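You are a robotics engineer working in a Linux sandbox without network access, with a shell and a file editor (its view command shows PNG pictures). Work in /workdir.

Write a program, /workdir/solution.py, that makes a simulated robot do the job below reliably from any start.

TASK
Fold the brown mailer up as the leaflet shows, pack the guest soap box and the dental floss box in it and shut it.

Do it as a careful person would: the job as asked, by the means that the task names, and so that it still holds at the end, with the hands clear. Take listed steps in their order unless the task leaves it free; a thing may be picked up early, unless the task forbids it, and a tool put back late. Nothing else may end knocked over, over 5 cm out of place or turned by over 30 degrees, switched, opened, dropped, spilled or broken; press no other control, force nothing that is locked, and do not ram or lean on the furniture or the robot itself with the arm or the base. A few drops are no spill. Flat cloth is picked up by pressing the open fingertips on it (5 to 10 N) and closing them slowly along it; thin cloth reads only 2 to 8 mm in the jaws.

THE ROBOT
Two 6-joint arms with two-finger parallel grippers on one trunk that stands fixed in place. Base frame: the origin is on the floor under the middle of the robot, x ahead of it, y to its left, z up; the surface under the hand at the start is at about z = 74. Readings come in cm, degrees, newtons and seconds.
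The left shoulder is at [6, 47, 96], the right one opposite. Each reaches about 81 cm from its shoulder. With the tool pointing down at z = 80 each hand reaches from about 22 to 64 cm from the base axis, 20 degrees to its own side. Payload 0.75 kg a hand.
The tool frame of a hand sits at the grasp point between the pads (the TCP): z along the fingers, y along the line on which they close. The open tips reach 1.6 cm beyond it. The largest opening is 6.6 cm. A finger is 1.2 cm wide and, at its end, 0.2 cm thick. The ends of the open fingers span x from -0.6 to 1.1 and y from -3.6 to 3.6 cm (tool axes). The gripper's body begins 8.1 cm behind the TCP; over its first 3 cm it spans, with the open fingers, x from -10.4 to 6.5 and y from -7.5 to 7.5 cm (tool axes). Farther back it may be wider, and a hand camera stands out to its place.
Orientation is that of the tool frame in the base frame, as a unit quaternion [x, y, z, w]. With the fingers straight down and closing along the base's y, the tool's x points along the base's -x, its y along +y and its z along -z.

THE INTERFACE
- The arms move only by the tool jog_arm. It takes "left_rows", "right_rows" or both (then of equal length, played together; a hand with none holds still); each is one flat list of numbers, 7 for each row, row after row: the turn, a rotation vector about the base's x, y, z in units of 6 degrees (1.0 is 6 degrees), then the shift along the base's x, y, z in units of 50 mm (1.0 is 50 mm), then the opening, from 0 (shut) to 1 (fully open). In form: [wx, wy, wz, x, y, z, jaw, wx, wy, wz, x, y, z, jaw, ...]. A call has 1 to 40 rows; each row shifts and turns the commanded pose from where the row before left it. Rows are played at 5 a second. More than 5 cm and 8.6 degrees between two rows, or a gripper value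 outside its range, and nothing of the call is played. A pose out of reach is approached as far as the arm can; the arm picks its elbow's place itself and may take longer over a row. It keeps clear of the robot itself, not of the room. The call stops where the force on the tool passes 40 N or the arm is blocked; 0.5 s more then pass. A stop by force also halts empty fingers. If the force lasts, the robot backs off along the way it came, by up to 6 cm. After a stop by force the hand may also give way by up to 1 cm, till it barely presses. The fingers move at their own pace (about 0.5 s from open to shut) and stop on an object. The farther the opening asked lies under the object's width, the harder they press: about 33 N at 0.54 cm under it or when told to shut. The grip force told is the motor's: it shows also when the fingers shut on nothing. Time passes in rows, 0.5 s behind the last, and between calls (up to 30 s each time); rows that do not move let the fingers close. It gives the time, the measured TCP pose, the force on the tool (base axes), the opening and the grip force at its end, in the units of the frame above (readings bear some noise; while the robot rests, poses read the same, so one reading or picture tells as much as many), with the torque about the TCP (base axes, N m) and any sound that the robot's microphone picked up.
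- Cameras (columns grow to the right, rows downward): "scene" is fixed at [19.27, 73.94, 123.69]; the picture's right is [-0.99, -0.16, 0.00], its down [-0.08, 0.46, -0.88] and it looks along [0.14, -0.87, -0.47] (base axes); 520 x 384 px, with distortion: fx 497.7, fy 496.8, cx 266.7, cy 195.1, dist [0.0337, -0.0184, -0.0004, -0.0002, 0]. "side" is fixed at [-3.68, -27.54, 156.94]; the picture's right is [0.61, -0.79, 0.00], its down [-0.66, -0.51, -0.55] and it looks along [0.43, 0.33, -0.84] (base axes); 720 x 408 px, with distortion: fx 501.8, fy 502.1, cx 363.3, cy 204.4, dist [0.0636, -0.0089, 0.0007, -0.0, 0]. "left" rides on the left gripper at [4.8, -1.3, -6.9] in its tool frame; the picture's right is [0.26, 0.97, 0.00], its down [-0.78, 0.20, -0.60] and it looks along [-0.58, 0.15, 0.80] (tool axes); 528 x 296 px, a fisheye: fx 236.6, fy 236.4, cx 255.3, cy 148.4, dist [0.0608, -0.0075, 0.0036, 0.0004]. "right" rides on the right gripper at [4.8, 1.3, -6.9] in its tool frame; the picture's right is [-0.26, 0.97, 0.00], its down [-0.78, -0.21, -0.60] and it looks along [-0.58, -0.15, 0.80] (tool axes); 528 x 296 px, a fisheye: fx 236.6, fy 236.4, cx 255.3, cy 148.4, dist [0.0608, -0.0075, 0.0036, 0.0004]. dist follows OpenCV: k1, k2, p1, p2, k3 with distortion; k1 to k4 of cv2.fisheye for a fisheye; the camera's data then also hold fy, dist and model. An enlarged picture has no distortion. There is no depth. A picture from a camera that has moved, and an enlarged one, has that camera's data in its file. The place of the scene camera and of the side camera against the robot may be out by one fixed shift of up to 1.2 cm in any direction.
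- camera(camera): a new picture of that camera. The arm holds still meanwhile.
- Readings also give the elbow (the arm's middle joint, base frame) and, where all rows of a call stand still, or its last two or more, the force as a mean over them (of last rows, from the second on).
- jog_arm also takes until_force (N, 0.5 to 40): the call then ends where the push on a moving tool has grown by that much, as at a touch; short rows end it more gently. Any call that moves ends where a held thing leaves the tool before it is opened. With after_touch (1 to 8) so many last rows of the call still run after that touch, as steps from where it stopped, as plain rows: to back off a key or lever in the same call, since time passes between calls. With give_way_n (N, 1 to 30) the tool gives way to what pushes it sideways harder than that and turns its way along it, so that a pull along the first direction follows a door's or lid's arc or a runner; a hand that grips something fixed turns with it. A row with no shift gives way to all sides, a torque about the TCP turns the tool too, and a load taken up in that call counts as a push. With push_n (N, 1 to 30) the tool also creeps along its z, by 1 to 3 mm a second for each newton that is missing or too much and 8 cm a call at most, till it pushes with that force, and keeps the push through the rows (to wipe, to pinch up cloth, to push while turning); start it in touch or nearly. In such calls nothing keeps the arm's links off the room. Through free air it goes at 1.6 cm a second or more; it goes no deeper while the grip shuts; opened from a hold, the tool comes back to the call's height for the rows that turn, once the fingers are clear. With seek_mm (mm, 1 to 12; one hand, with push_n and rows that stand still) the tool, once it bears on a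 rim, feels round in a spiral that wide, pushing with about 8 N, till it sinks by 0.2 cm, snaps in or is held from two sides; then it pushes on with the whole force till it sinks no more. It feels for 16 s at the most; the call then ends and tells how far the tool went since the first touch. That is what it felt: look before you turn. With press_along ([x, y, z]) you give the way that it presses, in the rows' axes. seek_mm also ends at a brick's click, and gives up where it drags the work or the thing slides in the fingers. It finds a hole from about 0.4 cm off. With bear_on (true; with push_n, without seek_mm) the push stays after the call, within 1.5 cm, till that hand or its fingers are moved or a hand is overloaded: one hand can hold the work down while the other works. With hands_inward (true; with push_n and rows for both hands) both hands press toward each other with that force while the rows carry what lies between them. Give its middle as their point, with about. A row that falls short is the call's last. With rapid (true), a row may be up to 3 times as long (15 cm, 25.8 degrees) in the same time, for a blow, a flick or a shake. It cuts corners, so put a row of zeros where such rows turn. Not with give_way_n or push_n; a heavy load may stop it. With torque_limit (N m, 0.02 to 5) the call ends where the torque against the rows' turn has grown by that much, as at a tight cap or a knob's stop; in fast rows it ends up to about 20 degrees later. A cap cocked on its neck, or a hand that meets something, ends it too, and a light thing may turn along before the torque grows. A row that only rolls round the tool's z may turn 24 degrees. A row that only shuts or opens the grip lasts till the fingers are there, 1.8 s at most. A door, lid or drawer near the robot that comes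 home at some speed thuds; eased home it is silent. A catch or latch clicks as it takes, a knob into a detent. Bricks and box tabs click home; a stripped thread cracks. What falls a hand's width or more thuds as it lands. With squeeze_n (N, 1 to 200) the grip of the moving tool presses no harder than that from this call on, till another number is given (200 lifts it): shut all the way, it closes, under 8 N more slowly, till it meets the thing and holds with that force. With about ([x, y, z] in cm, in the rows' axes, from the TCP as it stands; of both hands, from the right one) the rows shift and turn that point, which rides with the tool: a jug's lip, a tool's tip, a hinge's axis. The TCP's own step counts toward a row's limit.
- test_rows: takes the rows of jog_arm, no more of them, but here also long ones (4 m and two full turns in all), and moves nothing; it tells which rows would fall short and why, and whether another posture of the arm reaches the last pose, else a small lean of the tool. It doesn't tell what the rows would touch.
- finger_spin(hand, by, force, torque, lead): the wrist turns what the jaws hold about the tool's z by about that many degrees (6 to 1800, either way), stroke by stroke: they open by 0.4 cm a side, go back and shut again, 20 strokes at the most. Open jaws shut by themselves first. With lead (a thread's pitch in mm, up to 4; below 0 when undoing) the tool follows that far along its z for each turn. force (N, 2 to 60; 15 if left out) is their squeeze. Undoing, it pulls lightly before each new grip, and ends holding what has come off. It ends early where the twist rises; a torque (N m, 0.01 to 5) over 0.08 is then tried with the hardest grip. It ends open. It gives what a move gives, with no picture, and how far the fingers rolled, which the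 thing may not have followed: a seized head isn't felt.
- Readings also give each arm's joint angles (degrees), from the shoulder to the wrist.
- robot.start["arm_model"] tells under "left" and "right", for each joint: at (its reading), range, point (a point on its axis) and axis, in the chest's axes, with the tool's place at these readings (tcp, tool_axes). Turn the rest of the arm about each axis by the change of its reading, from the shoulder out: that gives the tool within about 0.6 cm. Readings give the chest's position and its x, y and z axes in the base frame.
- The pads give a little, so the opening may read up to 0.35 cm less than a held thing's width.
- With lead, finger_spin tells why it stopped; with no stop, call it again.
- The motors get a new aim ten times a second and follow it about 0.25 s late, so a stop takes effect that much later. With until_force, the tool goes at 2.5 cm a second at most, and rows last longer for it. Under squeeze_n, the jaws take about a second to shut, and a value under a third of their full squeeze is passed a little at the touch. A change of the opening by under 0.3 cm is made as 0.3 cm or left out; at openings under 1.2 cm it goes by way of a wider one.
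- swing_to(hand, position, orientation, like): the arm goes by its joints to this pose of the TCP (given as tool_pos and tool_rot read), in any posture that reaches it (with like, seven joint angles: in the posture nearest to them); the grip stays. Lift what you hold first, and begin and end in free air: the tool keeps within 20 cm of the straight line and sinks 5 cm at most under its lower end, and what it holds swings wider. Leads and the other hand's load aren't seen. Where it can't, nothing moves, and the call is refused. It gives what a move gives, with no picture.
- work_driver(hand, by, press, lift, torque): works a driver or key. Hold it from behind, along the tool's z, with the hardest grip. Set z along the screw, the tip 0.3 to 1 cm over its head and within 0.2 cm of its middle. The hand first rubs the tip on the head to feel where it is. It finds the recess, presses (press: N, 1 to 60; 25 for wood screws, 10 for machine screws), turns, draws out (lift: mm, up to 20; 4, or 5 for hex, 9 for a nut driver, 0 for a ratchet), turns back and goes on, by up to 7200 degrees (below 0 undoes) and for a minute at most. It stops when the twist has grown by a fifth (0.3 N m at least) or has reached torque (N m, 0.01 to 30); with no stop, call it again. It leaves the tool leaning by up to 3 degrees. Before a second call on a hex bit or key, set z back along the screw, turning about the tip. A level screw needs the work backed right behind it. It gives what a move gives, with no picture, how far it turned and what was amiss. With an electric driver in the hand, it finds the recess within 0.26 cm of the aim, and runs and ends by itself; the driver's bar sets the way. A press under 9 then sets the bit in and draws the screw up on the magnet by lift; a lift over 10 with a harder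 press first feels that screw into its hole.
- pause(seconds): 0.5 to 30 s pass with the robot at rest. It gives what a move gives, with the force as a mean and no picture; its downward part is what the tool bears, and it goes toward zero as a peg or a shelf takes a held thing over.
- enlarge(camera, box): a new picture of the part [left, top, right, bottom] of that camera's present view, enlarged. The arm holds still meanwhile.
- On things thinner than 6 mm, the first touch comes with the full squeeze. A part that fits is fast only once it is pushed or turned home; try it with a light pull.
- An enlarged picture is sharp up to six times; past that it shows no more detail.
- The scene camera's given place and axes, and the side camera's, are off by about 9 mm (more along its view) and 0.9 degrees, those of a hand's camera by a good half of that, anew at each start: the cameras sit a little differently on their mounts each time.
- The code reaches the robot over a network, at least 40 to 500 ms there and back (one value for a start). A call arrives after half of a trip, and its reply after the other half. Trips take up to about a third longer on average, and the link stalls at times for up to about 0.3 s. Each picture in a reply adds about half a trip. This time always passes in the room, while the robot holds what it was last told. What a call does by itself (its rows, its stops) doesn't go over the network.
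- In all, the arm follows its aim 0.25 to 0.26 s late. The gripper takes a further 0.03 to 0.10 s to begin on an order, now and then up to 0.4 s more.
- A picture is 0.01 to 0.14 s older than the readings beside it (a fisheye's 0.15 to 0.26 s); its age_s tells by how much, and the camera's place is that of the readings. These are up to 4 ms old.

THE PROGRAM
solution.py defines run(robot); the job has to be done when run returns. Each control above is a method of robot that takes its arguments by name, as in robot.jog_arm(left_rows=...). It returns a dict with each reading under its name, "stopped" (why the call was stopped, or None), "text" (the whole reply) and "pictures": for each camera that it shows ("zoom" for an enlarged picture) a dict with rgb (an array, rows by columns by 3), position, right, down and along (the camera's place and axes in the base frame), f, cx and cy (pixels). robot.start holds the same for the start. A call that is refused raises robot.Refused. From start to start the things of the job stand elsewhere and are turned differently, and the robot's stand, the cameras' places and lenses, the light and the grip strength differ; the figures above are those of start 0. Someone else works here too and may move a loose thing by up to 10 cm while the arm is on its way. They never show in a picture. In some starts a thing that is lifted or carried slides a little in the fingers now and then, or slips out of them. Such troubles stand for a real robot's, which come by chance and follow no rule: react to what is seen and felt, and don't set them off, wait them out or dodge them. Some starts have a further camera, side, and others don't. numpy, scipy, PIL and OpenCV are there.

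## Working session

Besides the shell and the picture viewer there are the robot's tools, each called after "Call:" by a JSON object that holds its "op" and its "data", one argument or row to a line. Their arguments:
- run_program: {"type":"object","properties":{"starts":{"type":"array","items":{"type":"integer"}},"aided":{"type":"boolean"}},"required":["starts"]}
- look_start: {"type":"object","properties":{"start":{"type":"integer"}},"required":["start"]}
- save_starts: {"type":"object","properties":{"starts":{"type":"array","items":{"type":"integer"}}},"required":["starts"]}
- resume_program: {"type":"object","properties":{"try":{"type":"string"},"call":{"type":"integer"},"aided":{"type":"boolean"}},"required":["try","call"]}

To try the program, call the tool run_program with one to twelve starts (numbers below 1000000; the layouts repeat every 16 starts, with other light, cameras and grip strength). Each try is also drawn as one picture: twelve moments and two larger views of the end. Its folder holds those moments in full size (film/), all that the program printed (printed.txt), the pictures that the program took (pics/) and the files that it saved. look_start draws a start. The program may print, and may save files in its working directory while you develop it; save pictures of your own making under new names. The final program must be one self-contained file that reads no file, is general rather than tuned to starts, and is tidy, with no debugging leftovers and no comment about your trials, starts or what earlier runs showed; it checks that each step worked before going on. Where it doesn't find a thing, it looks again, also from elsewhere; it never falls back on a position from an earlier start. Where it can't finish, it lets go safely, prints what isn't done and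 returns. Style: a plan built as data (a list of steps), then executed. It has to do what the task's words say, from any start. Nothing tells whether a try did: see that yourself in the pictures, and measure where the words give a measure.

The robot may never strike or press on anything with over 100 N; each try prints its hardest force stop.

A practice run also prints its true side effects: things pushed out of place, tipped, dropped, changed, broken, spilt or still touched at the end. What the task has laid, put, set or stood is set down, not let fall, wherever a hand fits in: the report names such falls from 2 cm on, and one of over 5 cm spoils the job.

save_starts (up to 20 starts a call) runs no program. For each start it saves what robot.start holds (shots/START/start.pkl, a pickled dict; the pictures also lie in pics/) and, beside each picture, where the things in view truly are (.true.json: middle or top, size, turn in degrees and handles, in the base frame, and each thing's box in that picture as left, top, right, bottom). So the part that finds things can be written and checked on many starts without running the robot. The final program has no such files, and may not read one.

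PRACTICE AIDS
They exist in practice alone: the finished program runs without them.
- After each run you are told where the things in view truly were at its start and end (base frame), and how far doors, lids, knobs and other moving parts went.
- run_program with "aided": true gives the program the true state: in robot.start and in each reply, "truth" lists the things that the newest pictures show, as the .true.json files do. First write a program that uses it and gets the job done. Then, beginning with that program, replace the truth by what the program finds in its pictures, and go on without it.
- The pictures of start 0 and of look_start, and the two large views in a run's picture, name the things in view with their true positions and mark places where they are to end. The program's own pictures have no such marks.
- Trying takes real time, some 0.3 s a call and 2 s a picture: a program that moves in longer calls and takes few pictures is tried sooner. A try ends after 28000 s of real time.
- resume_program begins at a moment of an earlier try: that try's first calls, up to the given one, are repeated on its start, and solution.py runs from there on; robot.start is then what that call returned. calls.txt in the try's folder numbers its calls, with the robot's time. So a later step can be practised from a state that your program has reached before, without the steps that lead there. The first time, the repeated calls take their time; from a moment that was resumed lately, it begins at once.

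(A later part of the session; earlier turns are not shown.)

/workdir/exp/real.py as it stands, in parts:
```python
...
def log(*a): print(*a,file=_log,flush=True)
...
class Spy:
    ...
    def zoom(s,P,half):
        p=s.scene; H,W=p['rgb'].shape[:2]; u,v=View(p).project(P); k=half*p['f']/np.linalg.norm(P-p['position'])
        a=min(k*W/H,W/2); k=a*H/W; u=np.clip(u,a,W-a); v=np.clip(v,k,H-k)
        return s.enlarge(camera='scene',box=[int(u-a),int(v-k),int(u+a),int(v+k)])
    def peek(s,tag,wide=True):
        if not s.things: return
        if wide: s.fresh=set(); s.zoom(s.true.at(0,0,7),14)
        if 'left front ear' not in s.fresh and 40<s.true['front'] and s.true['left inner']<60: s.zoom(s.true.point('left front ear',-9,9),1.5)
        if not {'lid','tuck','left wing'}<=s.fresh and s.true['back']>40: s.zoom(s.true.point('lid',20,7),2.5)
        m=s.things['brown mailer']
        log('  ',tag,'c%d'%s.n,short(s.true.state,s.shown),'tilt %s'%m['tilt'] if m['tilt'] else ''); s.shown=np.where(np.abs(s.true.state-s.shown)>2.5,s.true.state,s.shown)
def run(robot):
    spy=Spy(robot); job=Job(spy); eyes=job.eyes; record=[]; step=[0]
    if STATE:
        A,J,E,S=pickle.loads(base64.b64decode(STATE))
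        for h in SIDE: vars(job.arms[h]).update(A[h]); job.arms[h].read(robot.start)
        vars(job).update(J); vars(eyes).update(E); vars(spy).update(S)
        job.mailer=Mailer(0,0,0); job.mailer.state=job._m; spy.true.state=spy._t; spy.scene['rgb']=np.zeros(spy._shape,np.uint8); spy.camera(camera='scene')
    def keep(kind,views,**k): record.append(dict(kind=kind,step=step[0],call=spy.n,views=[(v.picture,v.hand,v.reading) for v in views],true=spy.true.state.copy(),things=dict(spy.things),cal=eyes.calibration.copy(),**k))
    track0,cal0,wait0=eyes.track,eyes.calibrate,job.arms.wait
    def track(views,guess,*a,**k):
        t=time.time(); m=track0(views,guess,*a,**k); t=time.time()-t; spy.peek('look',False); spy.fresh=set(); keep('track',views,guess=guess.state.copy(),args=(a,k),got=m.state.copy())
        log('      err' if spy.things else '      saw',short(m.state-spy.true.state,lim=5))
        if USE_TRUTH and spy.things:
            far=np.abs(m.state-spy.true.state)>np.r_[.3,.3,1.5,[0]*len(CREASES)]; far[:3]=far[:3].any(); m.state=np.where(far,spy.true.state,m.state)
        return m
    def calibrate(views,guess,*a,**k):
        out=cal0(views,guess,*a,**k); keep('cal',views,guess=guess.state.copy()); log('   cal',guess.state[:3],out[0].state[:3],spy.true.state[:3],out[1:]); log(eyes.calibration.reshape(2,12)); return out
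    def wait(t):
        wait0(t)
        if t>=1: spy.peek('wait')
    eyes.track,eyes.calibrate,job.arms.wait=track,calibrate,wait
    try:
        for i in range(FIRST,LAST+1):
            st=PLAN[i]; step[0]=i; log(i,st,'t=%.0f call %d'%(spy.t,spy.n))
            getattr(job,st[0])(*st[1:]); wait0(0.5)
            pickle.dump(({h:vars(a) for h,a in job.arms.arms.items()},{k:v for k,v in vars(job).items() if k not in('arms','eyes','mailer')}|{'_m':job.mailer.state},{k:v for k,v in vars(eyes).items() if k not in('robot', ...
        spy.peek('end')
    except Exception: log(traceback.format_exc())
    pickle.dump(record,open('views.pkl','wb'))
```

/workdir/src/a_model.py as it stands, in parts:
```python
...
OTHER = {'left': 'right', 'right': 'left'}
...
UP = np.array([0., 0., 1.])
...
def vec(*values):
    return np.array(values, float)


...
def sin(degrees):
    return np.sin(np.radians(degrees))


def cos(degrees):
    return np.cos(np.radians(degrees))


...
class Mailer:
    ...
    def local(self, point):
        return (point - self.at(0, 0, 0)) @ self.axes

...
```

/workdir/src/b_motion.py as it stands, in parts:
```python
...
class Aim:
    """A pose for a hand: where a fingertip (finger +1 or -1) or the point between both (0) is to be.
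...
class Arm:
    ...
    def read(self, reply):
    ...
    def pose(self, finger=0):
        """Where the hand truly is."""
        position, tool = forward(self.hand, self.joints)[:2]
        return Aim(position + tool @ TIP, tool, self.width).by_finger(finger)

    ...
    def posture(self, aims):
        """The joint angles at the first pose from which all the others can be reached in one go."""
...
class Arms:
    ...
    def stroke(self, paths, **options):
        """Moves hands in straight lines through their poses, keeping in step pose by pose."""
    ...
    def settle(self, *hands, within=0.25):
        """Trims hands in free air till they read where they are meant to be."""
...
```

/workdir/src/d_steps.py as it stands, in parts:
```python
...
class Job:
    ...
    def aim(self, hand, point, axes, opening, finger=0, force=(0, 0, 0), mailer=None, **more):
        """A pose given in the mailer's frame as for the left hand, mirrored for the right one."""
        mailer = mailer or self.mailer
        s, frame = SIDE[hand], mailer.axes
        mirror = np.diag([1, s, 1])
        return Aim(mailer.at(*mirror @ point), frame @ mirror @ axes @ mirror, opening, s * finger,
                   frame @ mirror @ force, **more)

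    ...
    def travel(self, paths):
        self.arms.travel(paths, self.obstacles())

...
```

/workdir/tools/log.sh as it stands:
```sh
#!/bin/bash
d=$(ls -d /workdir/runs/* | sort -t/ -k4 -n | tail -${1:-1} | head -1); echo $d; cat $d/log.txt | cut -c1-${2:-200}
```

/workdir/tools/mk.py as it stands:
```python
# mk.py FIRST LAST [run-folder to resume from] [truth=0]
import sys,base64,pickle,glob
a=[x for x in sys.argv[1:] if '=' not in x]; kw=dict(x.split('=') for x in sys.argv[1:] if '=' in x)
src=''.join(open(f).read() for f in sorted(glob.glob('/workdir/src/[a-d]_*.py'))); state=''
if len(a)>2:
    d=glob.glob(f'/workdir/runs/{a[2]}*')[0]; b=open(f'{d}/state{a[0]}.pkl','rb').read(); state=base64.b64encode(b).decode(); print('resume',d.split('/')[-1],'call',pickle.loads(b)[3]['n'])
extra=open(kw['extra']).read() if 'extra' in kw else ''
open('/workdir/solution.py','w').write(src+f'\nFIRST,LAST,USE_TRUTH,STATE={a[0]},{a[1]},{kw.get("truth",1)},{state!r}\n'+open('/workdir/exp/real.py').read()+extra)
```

Call:
{"op": "run_program", "data": {
  "starts": [12,1],
  "aided": true
}}

```text
start 12: the program ran to its end; ended at 32 s after 31 calls; force stops 0; side effects: none; picture: runs/015_start12/film.png
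truly, at the start (base frame, cm): brown mailer middle [34.1, -6.1, 74.1], turned -87.0 degrees; guest soap box middle [43.4, 26.5, 74.9], turned -142.0 degrees; brown mailer inside top [34.5, -6.0, 74.3], turned -87.0 degrees; dental floss box middle [46.2, -27.0, 74.8], turned 13.0 degrees; brown mailer right outer wall middle [34.7, -17.8, 74.1], turned to -0.0 degrees (shut 90.0, open 0.0); brown mailer right back ear middle [42.6, -16.3, 74.1], turned to 0.0 degrees (shut 90.0, open 0.0); brown mailer right wall top middle [34.9, -21.0, 74.1], turned to -0.0 degrees (shut 90.0, open 0.0); brown mailer right inner wall middle [35.1, -24.2, 74.1], turned to -0.0 degrees (shut 90.0, open 0.0); brown mailer right front ear middle [26.8, -17.2, 74.1], turned to -0.0 degrees (shut 90.0, open 0.0); brown mailer back wall middle [42.1, -5.6, 74.1], turned to -0.0 degrees (shut 90.0, open 0.0); brown mailer right lid wing middle [50.6, -14.9, 74.1], turned to 0.0 degrees (shut 90.0, open 0.0); brown mailer left wall top middle [33.2, 8.9, 74.1], turned to -0.0 degrees (shut 90.0, open 0.0); brown mailer left outer wall middle [33.4, 5.7, 74.1], turned to -0.0 degrees (shut 90.0, open 0.0); brown mailer left inner wall middle [33.0, 12.0, 74.1], turned to -0.0 degrees (shut 90.0, open 0.0); brown mailer left back ear middle [41.4, 5.1, 74.1], turned to 0.0 degrees (shut 90.0, open 0.0); brown mailer front wall middle [26.1, -6.5, 74.1], turned to 0.0 degrees (shut 90.0, open 0.0)
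truly, at the end (base frame, cm): brown mailer middle [34.1, -6.1, 74.1], turned -87.0 degrees; guest soap box middle [43.4, 26.5, 74.9], turned -142.0 degrees; brown mailer inside top [34.5, -6.0, 74.3], turned -87.0 degrees; dental floss box middle [46.2, -27.0, 74.8], turned 13.0 degrees; brown mailer right outer wall middle [34.7, -17.8, 74.1], turned to -0.0 degrees (shut 90.0, open 0.0); brown mailer right front ear middle [26.8, -17.2, 74.1], turned to -0.0 degrees (shut 90.0, open 0.0); brown mailer left outer wall middle [33.4, 5.7, 74.1], turned to -0.0 degrees (shut 90.0, open 0.0); brown mailer left front ear middle [25.6, 4.2, 74.1], turned to -0.0 degrees (shut 90.0, open 0.0); brown mailer right wall top middle [34.9, -21.0, 74.1], turned to -0.0 degrees (shut 90.0, open 0.0); brown mailer left wall top middle [33.2, 8.9, 74.1], turned to -0.0 degrees (shut 90.0, open 0.0); brown mailer right inner wall middle [35.1, -24.2, 74.1], turned to -0.0 degrees (shut 90.0, open 0.0); brown mailer left inner wall middle [33.0, 12.0, 74.1], turned to -0.0 degrees (shut 90.0, open 0.0); brown mailer front wall middle [26.1, -6.5, 74.1], turned to 0.0 degrees (shut 90.0, open 0.0); brown mailer left back ear middle [41.4, 5.1, 74.1], turned to 0.0 degrees (shut 90.0, open 0.0); brown mailer right back ear middle [42.6, -16.3, 74.1], turned to 0.0 degrees (shut 90.0, open 0.0); brown mailer back wall middle [42.1, -5.6, 74.1], turned to -0.0 degrees (shut 90.0, open 0.0)
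truly, parts that move: brown mailer right outer wall turns from 90 (shut) to 0 (open) degrees: -0 at the start, -0 to -0 on the way, -0 at the end; brown mailer right back ear turns from 90 (shut) to 0 (open) degrees: 0 at the start, 0 to 0 on the way, 0 at the end; brown mailer right wall top turns from 90 (shut) to 0 (open) degrees: -0 at the start, -0 to -0 on the way, -0 at the end; brown mailer right inner wall turns from 90 (shut) to 0 (open) degrees: -0 at the start, -0 to -0 on the way, -0 at the end; brown mailer right front ear turns from 90 (shut) to 0 (open) degrees: -0 at the start, -0 to -0 on the way, -0 at the end; brown mailer back wall turns from 90 (shut) to 0 (open) degrees: -0 at the start, -0 to -0 on the way, -0 at the end; brown mailer right lid wing turns from 90 (shut) to 0 (open) degrees: 0 at the start, 0 to 0 on the way, 0 at the end; brown mailer left wall top turns from 90 (shut) to 0 (open) degrees: -0 at the start, -0 to -0 on the way, -0 at the end

start 1: the program ran to its end; ended at 28 s after 31 calls; force stops 0; side effects: none; picture: runs/015_start1/film.png
truly, at the start (base frame, cm): brown mailer middle [32.8, 1.0, 74.1], turned -114.0 degrees; guest soap box middle [45.9, 35.8, 74.9], turned 141.0 degrees; brown mailer inside top [33.2, 0.8, 74.3], turned -114.0 degrees; dental floss box middle [29.4, -27.3, 74.8], turned 27.0 degrees; brown mailer left front ear middle [30.0, 14.0, 74.1], turned to -0.0 degrees (shut 90.0, open 0.0); brown mailer left outer wall middle [37.7, 11.7, 74.1], turned to -0.0 degrees (shut 90.0, open 0.0); brown mailer right wall top middle [26.6, -12.7, 74.1], turned to -0.0 degrees (shut 90.0, open 0.0); brown mailer left wall top middle [39.0, 14.6, 74.1], turned to -0.0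 degrees (shut 90.0, open 0.0); brown mailer right inner wall middle [25.3, -15.5, 74.1], turned to -0.0 degrees (shut 90.0, open 0.0); brown mailer right outer wall middle [27.9, -9.7, 74.1], turned to -0.0 degrees (shut 90.0, open 0.0); brown mailer left inner wall middle [40.3, 17.5, 74.1], turned to -0.0 degrees (shut 90.0, open 0.0); brown mailer right front ear middle [21.1, -5.5, 74.1], turned to -0.0 degrees (shut 90.0, open 0.0); brown mailer right back ear middle [35.5, -12.1, 74.1], turned to 0.0 degrees (shut 90.0, open 0.0); brown mailer front wall middle [25.5, 4.3, 74.1], turned to 0.0 degrees (shut 90.0, open 0.0); brown mailer left back ear middle [44.4, 7.5, 74.1], turned to 0.0 degrees (shut 90.0, open 0.0); brown mailer right lid wing middle [43.3, -14.6, 74.1], turned to 0.0 degrees (shut 90.0, open 0.0)
truly, at the end (base frame, cm): brown mailer middle [32.8, 1.0, 74.1], turned -114.0 degrees; guest soap box middle [45.9, 35.8, 74.9], turned 141.0 degrees; brown mailer inside top [33.2, 0.8, 74.3], turned -114.0 degrees; dental floss box middle [29.4, -27.3, 74.8], turned 27.0 degrees; brown mailer right outer wall middle [27.9, -9.7, 74.1], turned to -0.0 degrees (shut 90.0, open 0.0); brown mailer right wall top middle [26.6, -12.7, 74.1], turned to -0.0 degrees (shut 90.0, open 0.0); brown mailer left front ear middle [30.0, 14.0, 74.1], turned to -0.0 degrees (shut 90.0, open 0.0); brown mailer right inner wall middle [25.3, -15.5, 74.1], turned to -0.0 degrees (shut 90.0, open 0.0); brown mailer front wall middle [25.5, 4.3, 74.1], turned to 0.0 degrees (shut 90.0, open 0.0); brown mailer right back ear middle [35.5, -12.1, 74.1], turned to 0.0 degrees (shut 90.0, open 0.0); brown mailer right front ear middle [21.1, -5.5, 74.1], turned to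 -0.0 degrees (shut 90.0, open 0.0); brown mailer left outer wall middle [37.7, 11.7, 74.1], turned to -0.0 degrees (shut 90.0, open 0.0); brown mailer left wall top middle [39.0, 14.6, 74.1], turned to -0.0 degrees (shut 90.0, open 0.0); brown mailer back wall middle [40.1, -2.4, 74.1], turned to -0.0 degrees (shut 90.0, open 0.0); brown mailer left inner wall middle [40.3, 17.5, 74.1], turned to -0.0 degrees (shut 90.0, open 0.0); brown mailer right lid wing middle [43.3, -14.6, 74.1], turned to 0.0 degrees (shut 90.0, open 0.0)
truly, parts that move: brown mailer left front ear turns from 90 (shut) to 0 (open) degrees: -0 at the start, -0 to -0 on the way, -0 at the end; brown mailer left outer wall turns from 90 (shut) to 0 (open) degrees: -0 at the start, -0 to -0 on the way, -0 at the end; brown mailer right wall top turns from 90 (shut) to 0 (open) degrees: -0 at the start, -0 to -0 on the way, -0 at the end; brown mailer left wall top turns from 90 (shut) to 0 (open) degrees: -0 at the start, -0 to -0 on the way, -0 at the end; brown mailer right inner wall turns from 90 (shut) to 0 (open) degrees: -0 at the start, -0 to -0 on the way, -0 at the end; brown mailer right outer wall turns from 90 (shut) to 0 (open) degrees: -0 at the start, -0 to -0 on the way, -0 at the end; brown mailer left inner wall turns from 90 (shut) to 0 (open) degrees: -0 at the start, -0 to -0 on the way, -0 at the end; brown mailer right front ear turns from 90 (shut) to 0 (open) degrees: -0 at the start, -0 to -0 on the way, -0 at the end
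```

```bash
cd /workdir; tools/log.sh 1; tools/log.sh 2
```

```text
/workdir/runs/015_start12
0 ('survey',) t=0 call 0
   cal [35. -6.  4.] [34.01 -6.49  2.47] [34.1 -6.1  3. ] (np.float64(0.8538842975206612),)
[[ 0.98 -0.05 -0.07 -0.47 -2.07 -1.05  0.72 -0.04  0.12  0.17  0.32  0.1 ]
 [-1.48 -0.3   0.21  1.29  1.93 -1.89  0.67  0.63 -0.22 -0.32  0.04 -0.27]]
Traceback (most recent call last):
  File "solution.py", line 1089, in run
    pickle.dump(({h:vars(a) for h,a in job.arms.arms.items()},{k:v for k,v in vars(job).items() if k not in('arms','eyes','mailer')}|{'_m':job.mailer.state},{k:v for k,v in vars(eyes).items() if k not
    ~~~~~~~~~~~^^^^^^^^^^^^^^^^^^^^^^^^^^^^^^^^^^^^^^^^^^^^^^^^^^^^^^^^^^^^^^^^^^^^^^^^^^^^^^^^^^^^^^^^^^^^^^^^^^^^^^^^^^^^^^^^^^^^^^^^^^^^^^^^^^^^^^^^^^^^^^^^^^^^^^^^^^^^^^^^^^^^^^^^^^^^^^^^^^^^^^^^^
_pickle.PicklingError: Can't pickle <class '<run_path>.Aim'>: import of module '<run_path>' failed

/workdir/runs/015_start1
0 ('survey',) t=0 call 0
   cal [ 33.   2. -24.] [ 32.68   1.12 -24.93] [ 32.8   1.  -24. ] (np.float64(0.8494509387176762),)
[[ 1.64  0.03  0.09 -4.06 -0.56  3.76 -0.01 -0.28 -0.33 -0.49 -0.38 -0.38]
 [-1.   -0.04 -0.11  1.72  1.54  0.72 -0.13 -0.12 -0.37  0.21 -0.18  0.09]]
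Traceback (most recent call last):
  File "solution.py", line 1089, in run
    pickle.dump(({h:vars(a) for h,a in job.arms.arms.items()},{k:v for k,v in vars(job).items() if k not in('arms','eyes','mailer')}|{'_m':job.mailer.state},{k:v for k,v in vars(eyes).items() if k not
    ~~~~~~~~~~~^^^^^^^^^^^^^^^^^^^^^^^^^^^^^^^^^^^^^^^^^^^^^^^^^^^^^^^^^^^^^^^^^^^^^^^^^^^^^^^^^^^^^^^^^^^^^^^^^^^^^^^^^^^^^^^^^^^^^^^^^^^^^^^^^^^^^^^^^^^^^^^^^^^^^^^^^^^^^^^^^^^^^^^^^^^^^^^^^^^^^^^^^
_pickle.PicklingError: Can't pickle <class '<run_path>.Aim'>: import of module '<run_path>' failed
```

```bash
cd /workdir && python3 - <<'EOF'
s=open('/workdir/exp/real.py').read()
s=s.replace("pickle.dump(({h:vars(a) for","pickle.dump(({h:vars(a)|{'aim':vars(a.aim)} for")
s=s.replace("job.arms[h].read(robot.start)","job.arms[h].read(robot.start); job.arms[h].aim=Aim(**A[h]['aim'])")
open('/workdir/exp/real.py','w').write(s)
EOF
python3 tools/mk.py 0 14
```

```text
(no output)
```

Call:
{"op": "run_program", "data": {
  "starts": [12,1],
  "aided": true
}}

```text
start 12: the program ran to its end; ended at 202 s after 114 calls; force stops 1, the hardest at 57 N; side effects: order box is still touched; picture: runs/016_start12/film.png
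truly, at the start (base frame, cm): brown mailer middle [34.1, -6.1, 74.1], turned -87.0 degrees; guest soap box middle [43.4, 26.5, 74.9], turned -142.0 degrees; brown mailer inside top [34.5, -6.0, 74.3], turned -87.0 degrees; dental floss box middle [46.2, -27.0, 74.8], turned 13.0 degrees; brown mailer right outer wall middle [34.7, -17.8, 74.1], turned to -0.0 degrees (shut 90.0, open 0.0); brown mailer right back ear middle [42.6, -16.3, 74.1], turned to 0.0 degrees (shut 90.0, open 0.0); brown mailer right wall top middle [34.9, -21.0, 74.1], turned to -0.0 degrees (shut 90.0, open 0.0); brown mailer right inner wall middle [35.1, -24.2, 74.1], turned to -0.0 degrees (shut 90.0, open 0.0); brown mailer right front ear middle [26.8, -17.2, 74.1], turned to -0.0 degrees (shut 90.0, open 0.0); brown mailer back wall middle [42.1, -5.6, 74.1], turned to -0.0 degrees (shut 90.0, open 0.0); brown mailer right lid wing middle [50.6, -14.9, 74.1], turned to 0.0 degrees (shut 90.0, open 0.0); brown mailer left wall top middle [33.2, 8.9, 74.1], turned to -0.0 degrees (shut 90.0, open 0.0); brown mailer left outer wall middle [33.4, 5.7, 74.1], turned to -0.0 degrees (shut 90.0, open 0.0); brown mailer left inner wall middle [33.0, 12.0, 74.1], turned to -0.0 degrees (shut 90.0, open 0.0); brown mailer left back ear middle [41.4, 5.1, 74.1], turned to 0.0 degrees (shut 90.0, open 0.0); brown mailer front wall middle [26.1, -6.5, 74.1], turned to 0.0 degrees (shut 90.0, open 0.0)
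truly, at the end (base frame, cm): brown mailer middle [38.9, -0.7, 74.1], turned -91.0 degrees; guest soap box middle [43.4, 26.5, 74.9], turned -142.0 degrees; brown mailer inside top [39.3, -0.7, 74.3], turned -91.0 degrees; dental floss box middle [46.2, -27.0, 74.8], turned 13.0 degrees; brown mailer right wall top middle [38.6, -15.6, 74.2], turned to -0.1 degrees (shut 90.0, open 0.0); brown mailer right inner wall middle [38.5, -18.8, 74.2], turned to 0.2 degrees (shut 90.0, open 0.0); brown mailer right front ear middle [30.8, -11.2, 74.2], turned to 0.0 degrees (shut 90.0, open 0.0); brown mailer right outer wall middle [38.7, -12.4, 74.2], turned to 0.0 degrees (shut 90.0, open 0.0); brown mailer left outer wall middle [39.2, 11.1, 74.2], turned to 0.0 degrees (shut 90.0, open 0.0); brown mailer front wall middle [30.9, -0.5, 74.2], turned to 0.0 degrees (shut 90.0, open 0.0); brown mailer back wall middle [47.0, -0.9, 74.1], turned to -0.0 degrees (shut 90.0, open 0.0); brown mailer left front ear middle [31.3, 10.3, 74.2], turned to 0.0 degrees (shut 90.0, open 0.0); brown mailer left back ear middle [47.1, 9.9, 74.2], turned to 0.0 degrees (shut 90.0, open 0.0); brown mailer left wall top middle [39.3, 14.3, 74.2], turned to -0.0 degrees (shut 90.0, open 0.0); brown mailer left inner wall middle [39.4, 17.5, 74.2], turned to 0.0 degrees (shut 90.0, open 0.0); brown mailer right back ear middle [46.6, -11.6, 74.2], turned to 0.0 degrees (shut 90.0, open 0.0)
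truly, parts that move: brown mailer right outer wall turns from 90 (shut) to 0 (open) degrees: -0 at the start, -0 to -0 on the way, 0 at the end; brown mailer right back ear turns from 90 (shut) to 0 (open) degrees: 0 at the start, 0 to 0 on the way, 0 at the end; brown mailer right wall top turns from 90 (shut) to 0 (open) degrees: -0 at the start, -0.1 to 0.4 on the way, -0.1 at the end; brown mailer right inner wall turns from 90 (shut) to 0 (open) degrees: -0 at the start, -0 to 0.2 on the way, 0.2 at the end; brown mailer right front ear turns from 90 (shut) to 0 (open) degrees: -0 at the start, -0 to -0 on the way, 0 at the end; brown mailer back wall turns from 90 (shut) to 0 (open) degrees: -0 at the start, -0 to -0 on the way, -0 at the end; brown mailer right lid wing turns from 90 (shut) to 0 (open) degrees: 0 at the start, 0 to 0 on the way, 0 at the end; brown mailer left wall top turns from 90 (shut) to 0 (open) degrees: -0 at the start, -0 to -0 on the way, -0 at the end

start 1: the program ran to its end; ended at 35 s after 37 calls; force stops 1, the hardest at 40 N; side effects: none; picture: runs/016_start1/film.png
truly, at the start (base frame, cm): brown mailer middle [32.8, 1.0, 74.1], turned -114.0 degrees; guest soap box middle [45.9, 35.8, 74.9], turned 141.0 degrees; brown mailer inside top [33.2, 0.8, 74.3], turned -114.0 degrees; dental floss box middle [29.4, -27.3, 74.8], turned 27.0 degrees; brown mailer left front ear middle [30.0, 14.0, 74.1], turned to -0.0 degrees (shut 90.0, open 0.0); brown mailer left outer wall middle [37.7, 11.7, 74.1], turned to -0.0 degrees (shut 90.0, open 0.0); brown mailer right wall top middle [26.6, -12.7, 74.1], turned to -0.0 degrees (shut 90.0, open 0.0); brown mailer left wall top middle [39.0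, 14.6, 74.1], turned to -0.0 degrees (shut 90.0, open 0.0); brown mailer right inner wall middle [25.3, -15.5, 74.1], turned to -0.0 degrees (shut 90.0, open 0.0); brown mailer right outer wall middle [27.9, -9.7, 74.1], turned to -0.0 degrees (shut 90.0, open 0.0); brown mailer left inner wall middle [40.3, 17.5, 74.1], turned to -0.0 degrees (shut 90.0, open 0.0); brown mailer right front ear middle [21.1, -5.5, 74.1], turned to -0.0 degrees (shut 90.0, open 0.0); brown mailer right back ear middle [35.5, -12.1, 74.1], turned to 0.0 degrees (shut 90.0, open 0.0); brown mailer front wall middle [25.5, 4.3, 74.1], turned to 0.0 degrees (shut 90.0, open 0.0); brown mailer left back ear middle [44.4, 7.5, 74.1], turned to 0.0 degrees (shut 90.0, open 0.0); brown mailer right lid wing middle [43.3, -14.6, 74.1], turned to 0.0 degrees (shut 90.0, open 0.0)
truly, at the end (base frame, cm): brown mailer middle [33.8, -0.3, 74.2], turned -114.0 degrees; guest soap box middle [45.9, 35.8, 74.9], turned 141.0 degrees; brown mailer inside top [34.2, -0.5, 74.3], turned -114.0 degrees; dental floss box middle [29.4, -27.3, 74.8], turned 27.0 degrees; brown mailer right outer wall middle [29.0, -11.0, 74.2], turned to 0.0 degrees (shut 90.0, open 0.0); brown mailer right wall top middle [27.7, -14.0, 74.2], turned to -0.0 degrees (shut 90.0, open 0.0); brown mailer left front ear middle [31.0, 12.7, 74.2], turned to 0.1 degrees (shut 90.0, open 0.0); brown mailer left outer wall middle [38.6, 10.4, 74.2], turned to -0.0 degrees (shut 90.0, open 0.0); brown mailer right inner wall middle [26.4, -16.8, 74.2], turned to -0.0 degrees (shut 90.0, open 0.0); brown mailer left wall top middle [39.9, 13.4, 74.2], turned to 0.0 degrees (shut 90.0, open 0.0); brown mailer right front ear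 middle [22.2, -6.9, 74.2], turned to 0.0 degrees (shut 90.0, open 0.0); brown mailer right back ear middle [36.6, -13.3, 74.2], turned to 0.0 degrees (shut 90.0, open 0.0); brown mailer left inner wall middle [41.2, 16.3, 74.2], turned to 0.0 degrees (shut 90.0, open 0.0); brown mailer front wall middle [26.5, 3.0, 74.2], turned to 0.0 degrees (shut 90.0, open 0.0); brown mailer left back ear middle [45.4, 6.3, 74.2], turned to 0.1 degrees (shut 90.0, open 0.0); brown mailer back wall middle [41.2, -3.6, 74.2], turned to -0.0 degrees (shut 90.0, open 0.0)
truly, parts that move: brown mailer left front ear turns from 90 (shut) to 0 (open) degrees: -0 at the start, -0 to 0.1 on the way, 0.1 at the end; brown mailer left outer wall turns from 90 (shut) to 0 (open) degrees: -0 at the start, -0 to -0 on the way, -0 at the end; brown mailer right wall top turns from 90 (shut) to 0 (open) degrees: -0 at the start, -0 to -0 on the way, -0 at the end; brown mailer left wall top turns from 90 (shut) to 0 (open) degrees: -0 at the start, -0 to -0 on the way, 0 at the end; brown mailer right inner wall turns from 90 (shut) to 0 (open) degrees: -0 at the start, -0 to -0 on the way, -0 at the end; brown mailer right outer wall turns from 90 (shut) to 0 (open) degrees: -0 at the start, -0 to -0 on the way, 0 at the end; brown mailer left inner wall turns from 90 (shut) to 0 (open) degrees: -0 at the start, -0 to -0 on the way, 0 at the end; brown mailer right front ear turns from 90 (shut) to 0 (open) degrees: -0 at the start, -0 to -0 on the way, 0 at the end
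```

```bash
cd /workdir; tools/log.sh 1; tools/log.sh 2
```

```text
/workdir/runs/016_start12
0 ('survey',) t=0 call 0
   cal [35. -6.  4.] [34.02 -6.5   2.46] [34.1 -6.1  3. ] (np.float64(0.8540362438220758),)
[[ 0.98 -0.02 -0.11 -0.46 -2.06 -1.06  0.72 -0.04  0.12  0.16  0.33  0.1 ]
 [-1.5  -0.32  0.23  1.3   1.92 -1.89  0.67  0.63 -0.21 -0.32  0.03 -0.27]]
1 ('drag', 33, -2, 0) t=32 call 31
   look c35 M 34.1 -6.1 3.0 |  
      err M -0.0 -0.4 -0.6 | 
2 ('flick_back', 'left') t=45 call 38
   look c47 M 33.6 -2.9 2.0 |  
      err M 0.1 -0.4 -1.4 | 
3 ('raise_back', 'left') t=70 call 53
   look c62 M 33.6 -2.9 2.0 |  
      err M 0.1 -0.4 -1.4 | 
   wait c67 M 33.6 -2.9 2.0 |  
4 ('drag', 40.5, 0, 0) t=108 call 69
   look c74 M 33.6 -2.9 2.0 |  
      err M 0.0 -0.4 -1.3 | back=83
5 ('flick_front', 'left') t=122 call 77
   look c85 M 38.9 -0.6 -1.0 |  
      err M 0.2 -0.6 -1.2 | 
6 ('raise_front', 'left') t=147 call 90
   look c94 M 38.9 -0.6 -1.0 |  
      err M 0.2 -0.6 -1.3 | front=7
   wait c100 M 38.9 -0.6 -1.0 |  
7 ('fold_ear', 'right', 'front') t=179 call 102
   look c112 M 38.9 -0.7 -1.0 |  
      err M 0.1 -0.5 -1.1 | front=82
   STOP call 114 stopped in row 2 (right hand): the force on the tool passed its limit at 57 N (the readings are from after the stop); the commanded pose is now the measured one
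Traceback (most recent call last):
  File "solution.py", line 1088, in run
    getattr(job,st[0])(*st[1:]); wait0(0.5)
    ~~~~~~~~~~~~~~~~~~^^^^^^^^^
  File "solution.py", line 977, in fold_ear
    self.follow(hand, path)
    ~~~~~~~~~~~^^^^^^^^^^^^
  File "solution.py", line 810, in follow
    self.arms.stroke({hand: rest}, **options)
    ~~~~~~~~~~~~~~~~^^^^^^^^^^^^^^^^^^^^^^^^^
  File "solution.py", line 432, in stroke
    self.play(tracks, **options)
    ~~~~~~~~~^^^^^^^^^^^^^^^^^^^
  File "solution.py", line 418, in play
    raise Bumped(reply['stopped'])
<run_path>.Bumped: stopped in row 2 (right hand): the force on the tool passed its limit at 57 N (the readings are from after the stop); the commanded pose is now the measured one

/workdir/runs/016_start1
0 ('survey',) t=0 call 0
   cal [ 33.   2. -24.] [ 32.67   1.15 -24.91] [ 32.8   1.  -24. ] (np.float64(0.847217298830202),)
[[ 1.61 -0.02  0.14 -4.08 -0.57  3.76  0.   -0.29 -0.32 -0.48 -0.38 -0.38]
 [-0.96 -0.02 -0.16  1.71  1.56  0.76 -0.13 -0.12 -0.35  0.21 -0.17  0.1 ]]
1 ('drag', 33, -2, 0) t=28 call 31
   TXT call 32 right hand out of reach, approached as far as the arm can: row 7 (row 7: the arm would meet the robot's body; short by 0.8 cm and 4.0 degrees)
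   look c35 M 32.8 1.0 -24.0 |  
      err M -0.1 0.2 -1.0 | 
   STOP call 37 stopped in row 3 (left hand): the force on the tool passed its limit at 40 N (the readings are from after the stop); the commanded pose is now the measured one
   TXT call 37 right hand out of reach, approached as far as the arm can: row 2 (row 2: the arm can't take that pose from this posture; short by 0.9 cm and 0.0 degrees)
Traceback (most recent call last):
  File "solution.py", line 1088, in run
    getattr(job,st[0])(*st[1:]); wait0(0.5)
    ~~~~~~~~~~~~~~~~~~^^^^^^^^^
  File "solution.py", line 891, in drag
    self.arms.stroke({hand: path[1:] for hand, path in paths.items()})
    ~~~~~~~~~~~~~~~~^^^^^^^^^^^^^^^^^^^^^^^^^^^^^^^^^^^^^^^^^^^^^^^^^^
  File "solution.py", line 432, in stroke
    self.play(tracks, **options)
    ~~~~~~~~~^^^^^^^^^^^^^^^^^^^
  File "solution.py", line 418, in play
    raise Bumped(reply['stopped'])
<run_path>.Bumped: stopped in row 3 (left hand): the force on the tool passed its limit at 40 N (the readings are from after the stop); the commanded pose is now the measured one
```

```bash
cd /workdir && cat > exp/x1.py <<'EOF'

def flick(self, hand, hinge, out, length, posture, angle=50):
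    spy=self.arms.robot
    def at(radius, degrees, lift=0.0, push=0.0, **more):
        along, axes = vec(*out, 0) * cos(degrees) + UP * sin(degrees), posture(degrees)
        point = vec(*hinge, lift + 0.5 * abs(axes[2, 0])) + radius * along
        return self.aim(hand, point, axes, 5.5, 1, -push * along, **more)
    path = [at(length + 0.9, 0, 3), at(length + 0.8, 0, 0.9), at(length + 0.7, 0, 0.2, rows=3),at(length + 0.7, 0, -0.45, rows=3),at(length + 0.7, 0, -0.9, rows=3), at(length - 0.8, 0, -0.7, rows=4)]
    path += [at(length - 0.1, a, 0, 7 - a / 12, pace=0.4) for a in np.linspace(angle / 6, angle, 6)]
    self.travel({hand:path})
    for i,p in enumerate(path[1:]):
        self.arms.stroke({hand:[p]})
        if i==0: self.arms.settle(hand)
        a=self.arms[hand]; log(i,'aim',self.mailer.local(p.point),'tip',self.mailer.local(a.pose(1).point),'F',a.force,a.width)
        if i in(2,3,4,6,10): spy.zoom(p.point,4); spy.camera(camera=hand); spy.peek('',False)
    a=self.arms[OTHER[hand]]; log('pin',self.mailer.local(a.aim.point),self.mailer.local(a.pose().point),a.force)
Job.flick=flick
EOF
python3 tools/mk.py 2 2 016_start12 extra=exp/x1.py
```

```text
resume 016_start12 call 38
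```

Call:
{"op": "resume_program", "data": {
  "try": "016_start12",
  "call": 38,
  "aided": true
}}

```text
start 12: the program ran to its end; ended at 80 s after 36 calls; force stops 0; side effects: order box is still touched; picture: runs/017_start12/film.png
truly, at the start (base frame, cm): brown mailer middle [34.1, -6.1, 74.1], turned -87.0 degrees; guest soap box middle [43.4, 26.5, 74.9], turned -142.0 degrees; brown mailer inside top [34.5, -6.0, 74.3], turned -87.0 degrees; dental floss box middle [46.2, -27.0, 74.8], turned 13.0 degrees; brown mailer right outer wall middle [34.7, -17.8, 74.1], turned to -0.0 degrees (shut 90.0, open 0.0); brown mailer right back ear middle [42.6, -16.3, 74.1], turned to 0.0 degrees (shut 90.0, open 0.0); brown mailer right wall top middle [34.9, -21.0, 74.1], turned to -0.0 degrees (shut 90.0, open 0.0); brown mailer right inner wall middle [35.1, -24.2, 74.1], turned to -0.0 degrees (shut 90.0, open 0.0); brown mailer right front ear middle [26.8, -17.2, 74.1], turned to -0.0 degrees (shut 90.0, open 0.0); brown mailer back wall middle [42.1, -5.6, 74.1], turned to -0.0 degrees (shut 90.0, open 0.0); brown mailer right lid wing middle [50.6, -14.9, 74.1], turned to 0.0 degrees (shut 90.0, open 0.0); brown mailer left wall top middle [33.2, 8.9, 74.1], turned to -0.0 degrees (shut 90.0, open 0.0); brown mailer left outer wall middle [33.4, 5.7, 74.1], turned to -0.0 degrees (shut 90.0, open 0.0); brown mailer left inner wall middle [33.0, 12.0, 74.1], turned to -0.0 degrees (shut 90.0, open 0.0); brown mailer left back ear middle [41.4, 5.1, 74.1], turned to 0.0 degrees (shut 90.0, open 0.0); brown mailer front wall middle [26.1, -6.5, 74.1], turned to 0.0 degrees (shut 90.0, open 0.0)
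truly, at the end (base frame, cm): brown mailer middle [33.6, -2.9, 74.1], turned -88.0 degrees; guest soap box middle [43.4, 26.5, 74.9], turned -142.0 degrees; brown mailer inside top [34.0, -2.9, 74.3], turned -88.0 degrees; dental floss box middle [46.2, -27.0, 74.8], turned 13.0 degrees; brown mailer front wall middle [25.6, -3.1, 74.2], turned to 0.0 degrees (shut 90.0, open 0.0); brown mailer left inner wall middle [33.1, 15.3, 74.2], turned to 0.0 degrees (shut 90.0, open 0.0); brown mailer left wall top middle [33.2, 12.1, 74.2], turned to -0.0 degrees (shut 90.0, open 0.0); brown mailer left outer wall middle [33.3, 8.9, 74.2], turned to 0.0 degrees (shut 90.0, open 0.0); brown mailer left front ear middle [25.4, 7.7, 74.2], turned to 0.0 degrees (shut 90.0, open 0.0); brown mailer left back ear middle [41.2, 8.1, 74.1], turned to 0.0 degrees (shut 90.0, open 0.0); brown mailer back wall middle [41.7, -2.7, 74.1], turned to -0.0 degrees (shut 90.0, open 0.0); brown mailer right front ear middle [26.0, -13.8, 74.2], turned to 0.0 degrees (shut 90.0, open 0.0); brown mailer right outer wall middle [33.9, -14.6, 74.2], turned to 0.0 degrees (shut 90.0, open 0.0); brown mailer left lid wing middle [49.3, 7.4, 74.2], turned to 0.0 degrees (shut 90.0, open 0.0); brown mailer right back ear middle [41.8, -13.4, 74.2], turned to 0.0 degrees (shut 90.0, open 0.0); brown mailer right wall top middle [34.0, -17.8, 74.2], turned to 0.4 degrees (shut 90.0, open 0.0)
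truly, parts that move: brown mailer right outer wall turns from 90 (shut) to 0 (open) degrees: -0 at the start, -0 to -0 on the way, 0 at the end; brown mailer right back ear turns from 90 (shut) to 0 (open) degrees: 0 at the start, 0 to 0 on the way, 0 at the end; brown mailer right wall top turns from 90 (shut) to 0 (open) degrees: -0 at the start, -0 to 0.4 on the way, 0.4 at the end; brown mailer right inner wall turns from 90 (shut) to 0 (open) degrees: -0 at the start, -0 to -0 on the way, -0 at the end; brown mailer right front ear turns from 90 (shut) to 0 (open) degrees: -0 at the start, -0 to -0 on the way, 0 at the end; brown mailer back wall turns from 90 (shut) to 0 (open) degrees: -0 at the start, -0 to -0 on the way, -0 at the end; brown mailer right lid wing turns from 90 (shut) to 0 (open) degrees: 0 at the start, 0 to 0 on the way, 0 at the end; brown mailer left wall top turns from 90 (shut) to 0 (open) degrees: -0 at the start, -0 to -0 on the way, -0 at the end
```

```bash
cd /workdir; tools/log.sh 1; ls runs/017*/pics | grep png | tr '\n' ' '; cat tools/sheet.py; python3 tools/sheet.py -1 '*.png' 4 480 -10:
```

```text
/workdir/runs/017_start12
2 ('flick_back', 'left') t=45 call 39
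   look c48 M 33.6 -2.9 2.0 |  
      err M 0.0 -0.4 -1.5 | 
0 aim [11.45  9.9   1.13] tip [11.38  9.92  1.27] F [-8.3  5.4  2.3] 5.46
1 aim [11.35  9.9   0.43] tip [11.32  9.86  0.52] F [ 2.9 -0.4  3.1] 5.46
2 aim [11.35  9.9  -0.22] tip [11.35  9.83  0.42] F [-9.   7.2 10.4] 5.39
    c55 M 33.6 -2.9 2.0 |  
3 aim [11.35  9.9  -0.67] tip [11.59  9.7   0.42] F [-8.8  9.  14.9] 5.32
    c58 M 33.6 -2.9 2.0 |  
4 aim [ 9.85  9.9  -0.47] tip [10.91  9.96  0.44] F [10.9 -5.7 -0.3] 5.49
    c61 M 33.6 -2.9 2.0 |  
5 aim [10.46  9.9   1.2 ] tip [10.26 10.42  0.69] F [ 8.7 -4.1 -4.3] 5.49
6 aim [10.2   9.9   2.14] tip [9.13 9.97 1.33] F [ 7.8 -5.7 -5.2] 5.46
    c65 M 33.6 -2.9 2.0 |  
7 aim [9.78 9.9  3.02] tip [ 8.86 10.05  2.23] F [ 6.4 -5.7 -5.3] 5.46
8 aim [9.2 9.9 3.8] tip [ 8.5  10.05  3.04] F [ 6.9 -6.5 -5.5] 5.46
9 aim [8.5  9.9  4.46] tip [ 8.05 10.05  3.8 ] F [ 7.  -6.3 -4.9] 5.46
10 aim [7.69 9.9  4.99] tip [ 7.32 10.08  4.38] F [ 6.7 -5.1 -5.7] 5.46
    c71 M 33.6 -2.9 2.0 |  
pin [-2.46  3.99  0.7 ] [-2.54  3.94  0.91] [-0.5  0.6 25.4]
   end c74 M 33.6 -2.9 2.0 |  
047_scene.png 056_left.png 057_right.png 065_zoom.png 066_left.png 068_zoom.png 069_left.png 072_zoom.png 073_left.png 076_zoom.png 077_left.png 083_zoom.png 084_left.png 088_zoom.png import sys,glob,os
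from PIL import Image,ImageDraw
# sheet.py run pattern cols width [from to step]
run=sys.argv[1]
runs=sorted(glob.glob('/workdir/runs/*'),key=lambda p:int(os.path.basename(p).split('_')[0]))
run=runs[int(run)] if run.startswith('-') else [r for r in runs if int(os.path.basename(r).split('_')[0])==int(run)][0]
fs=sorted(glob.glob(run+'/'+(sys.argv[2] if '/' in sys.argv[2] else 'pics/*'+sys.argv[2]+'*.png')))
c=int(sys.argv[3]); w=int(sys.argv[4])
if len(sys.argv)>5:
    a=sys.argv[5]
    fs=[fs[int(i)] for i in a.split(',')] if ':' not in a else eval('fs['+a+']')
ims=[Image.open(f).convert('RGB') for f in fs]
ims=[i.resize((w,round(i.height*w/i.width)),Image.LANCZOS) for i in ims]
rows=[ims[i:i+c] for i in range(0,len(ims),c)]
W=Image.new('RGB',(w*c,sum(max(i.height for i in r) for r in rows))); y=0;k=0
d=ImageDraw.Draw(W)
for r in rows:
    for j,i in enumerate(r):
        W.paste(i,(j*w,y)); d.text((j*w+3,y+2),os.path.basename(fs[k])[:-4],fill=(255,255,0)); k+=1
    y+=max(i.height for i in r)
W.save('/workdir/view/a.png'); print(run,len(fs),W.size)Traceback (most recent call last):
    fh = fp.fileno()
         ^^^^^^^^^
AttributeError: '_idat' object has no attribute 'fileno'

During handling of the above exception, another exception occurred:

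Traceback (most recent call last):
  File "/workdir/tools/sheet.py", line 21, in <module>
    W.save('/workdir/view/a.png'); print(run,len(fs),W.size)
    ~~~~~~^^^^^^^^^^^^^^^^^^^^^^^
ValueError: cannot write empty image
```

View /workdir/view/a.png

```bash
cd /workdir && python3 tools/sheet.py -1 '' 3 500 1,3,4,2,7,8
```

```text
/workdir/runs/017_start12 6 (1500, 740)
```

View /workdir/view/a.png

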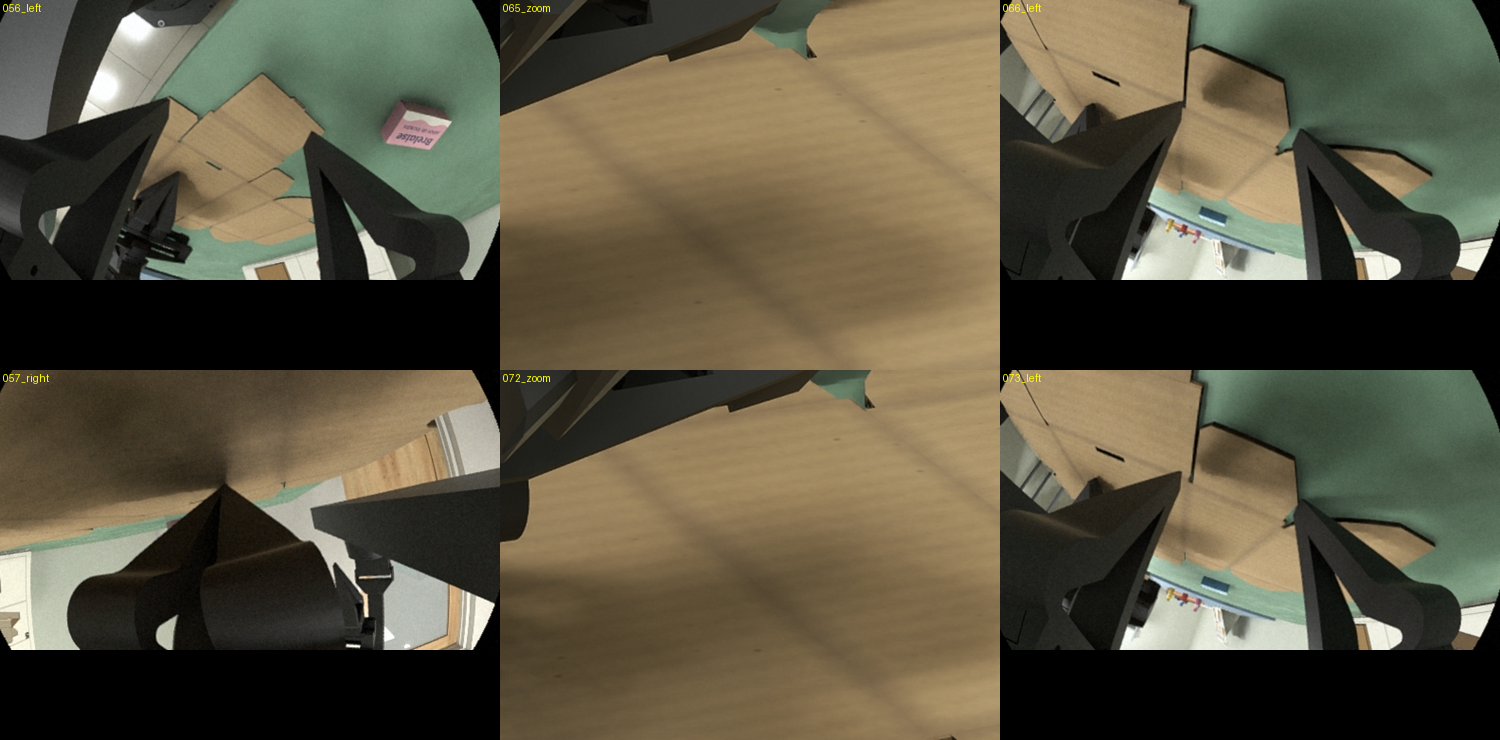

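```bash
cd /workdir && cat exp/e3.py | cut -c1-220 | head -50; for r in 004_start12 005_start12 006_start7 007_start1; do echo $r; head -24 runs/$r/log.txt 2>/dev/null| cut -c1-170; done
```

```text
def run(robot):
    x=X(robot); RR=frame([0,0.6,-1],[0,1,0])
    x.t['left']=np.array([0.25,-3.3,1.6])
    x.go(right=[([0,-4,4],RR,0)]); x.go(right=[([0,-4,-0.9],RR,0)],step=1)
    for el in(70,55,40):
        R=frame(dirv(-90,el),[0,1,0]); x.t['left']=np.array([0.25,3.3,1.6])
        x.go(left=[([-2.5,23,4],R,1)])
        x.go(left=[([-2.5,23,-0.6],R)],step=1); x.sh('left','dn'); x.hand('left','dn',2.5)
        x.go(left=[([-2.5,19.3,-0.5],R)],step=0.6); x.sh('left','in'); x.hand('left','in',2.5)
        x.go(left=[([-2.5,19.3,1.0],R)],step=0.3); x.sh('left','up'); x.hand('left','up',2.5)
        x.go(left=[([-2.5,19.3,2.0],R)],step=0.3); x.sh('left','up'); x.hand('left','up')
        x.go(left=[([-2.5,24,2.0],R)],step=1); x.look('rel',(0,16,1),8)
004_start12
005_start12
006_start7
dn l tip [ 1.96 23.79  1.52] cmd [ 2.5 23.5  1. ] F [-5.0, 1.7, 4.7] w 0.0
dn r tip [-0.09 -4.14  1.44] cmd [-0. -4.  1.] F [-0.3, -1.4, 2.6] w 0.0
dn M [30.2, -1.9, 74.1] -87.0 0 {}
dn l tip [ 2.05 23.75  1.07] cmd [ 2.5 23.5  0.5] F [-4.9, 1.7, 3.9] w 0.0
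dn r tip [-0.19 -4.3   0.76] cmd [-0.  -4.   0.5] F [-2.5, -3.1, 4.2] w 0.0
dn l tip [ 2.05 23.74  0.49] cmd [ 2.5 23.5  0. ] F [-4.1, 1.2, 4.0] w 0.0
dn r tip [-0.22 -4.33  0.24] cmd [-0. -4.  0.] F [-3.2, -3.0, 3.7] w 0.0
dn M [30.2, -1.9, 74.1] -87.0 0 {}
dn l tip [ 2.07 23.75  0.16] cmd [ 2.5 23.5 -0.5] F [-5.0, 3.3, 8.3] w 0.0
dn r tip [-0.18 -4.21  0.14] cmd [-0.  -4.  -0.5] F [-3.0, -6.1, 8.9] w 0.0
dn l tip [ 2.11 23.74  0.12] cmd [ 2.5 23.5 -1. ] F [-9.9, 12.9, 26.0] w 0.0
dn r tip [-0.05 -3.99  0.11] cmd [-0. -4. -1.] F [-4.5, -9.2, 16.8] w 0.0
dn M [30.4, -1.5, 74.1] -87.0 0 {}
in l tip [ 2.65 20.78  0.24] cmd [ 2.5 19.5 -0.4] F [-10.4, 18.8, 21.2] w 0.0
in M [30.4, -1.4, 74.1] -87.0 0 {}
up l tip [ 2.68 20.75  0.25] cmd [ 2.5 19.5  0.7] F [1.1, 7.5, -6.9] w 0.0
up M [30.4, -1.4, 74.1] -87.0 0 {}
up l tip [ 2.12 19.61  1.89] cmd [ 2.5 19.3  2. ] F [1.9, -1.2, -6.2] w 0.0
up M [30.4, -1.4, 74.1] -87.0 0 {}
up l tip [ 1.83 18.98  3.68] cmd [ 2.5 18.5  4. ] F [-0.1, 1.8, -5.9] w 0.0
up M [30.4, -1.4, 74.1] -87.0 0 {}
up l tip [ 1.86 16.51  6.07] cmd [ 2.5 16.   6.5] F [-0.5, 1.5, -5.2] w 0.0
up M [30.5, -1.4, 74.1] -87.0 0 {}
up l tip [ 2.02 12.57  7.65] cmd [ 2.5 12.   8. ] F [-1.9, 2.0, -2.3] w 0.0
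007_start1
dn l tip [-2.66 23.1   0.33] cmd [-2.5 23.  -0.6] F [-3.3, 4.2, 15.2] w 6.56
dn M [33.2, 1.6, 74.1] -115.0 0 {}
in l tip [-2.44 22.68  0.36] cmd [-2.5 19.3 -0.5] F [-6.6, 19.4, 21.0] w 6.59
in M [33.2, 1.6, 74.1] -115.0 0 {}
up l tip [-2.73 21.7   0.36] cmd [-2.5 19.3  1. ] F [5.4, 6.2, -3.8] w 6.59
up M [33.1, 1.6, 74.1] -114.0 0 {}
up l tip [-2.87 21.64  1.05] cmd [-2.5 19.3  2. ] F [5.3, 5.3, -5.9] w 6.59
up M [33.1, 1.6, 74.1] -114.0 0 {'low': 2.1, 'lwt': 1.5, 'liw': 1.2}
rel M [33.1, 1.6, 74.1] -114.0 0 {'lwt': 1.2, 'liw': 1.3}
dn l tip [-2.6  23.11  0.62] cmd [-2.5 23.  -0.6] F [-6.0, 5.5, 22.2] w 6.48
dn M [33.1, 1.6, 74.1] -114.0 0 {'lwt': 1.2, 'liw': 1.3}
  STOP stopped in row 7 (left hand): the force on the tool passed its limit at 46 N (the readings are from after the stop); the commanded pose is now the measured one
  TXT stops so far: 1, the hardest at 46 N
  TXT stopped in row 7 (left hand): the force on the tool passed its limit at 46 N (the readings are from after the stop); the commanded pose is now the measured one
in l tip [-2.49 22.93  0.67] cmd [-2.49 22.93  0.67] F [-0.1, 4.5, 9.5] w 6.56
in M [33.1, 1.7, 74.1] -114.0 0 {'lwt': 1.2, 'liw': 1.3}
  TXT stops so far: 1, the hardest at 46 N
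up l tip [-2.78 19.93  0.76] cmd [-2.5 19.3  1. ] F [-3.1, 3.6, 0.6] w 6.59
up M [32.9, 1.3, 74.1] -112.0 0 {'low': 6.0, 'lwt': 3.3, 'liw': 2.8}
  TXT stops so far: 1, the hardest at 46 N
up l tip [-3.07 19.73  1.  ] cmd [-2.5 19.3  2. ] F [0.9, -0.3, -5.8] w 6.59
up M [32.8, 1.2, 74.2] -112.0 0 {'low': 6.8, 'lwt': 3.3, 'liw': 2.9}
  TXT stops so far: 1, the hardest at 46 N
rel M [32.8, 1.2, 74.1] -112.0 0 {'low': 0.8, 'lwt': 1.3, 'liw': 1.3}
```

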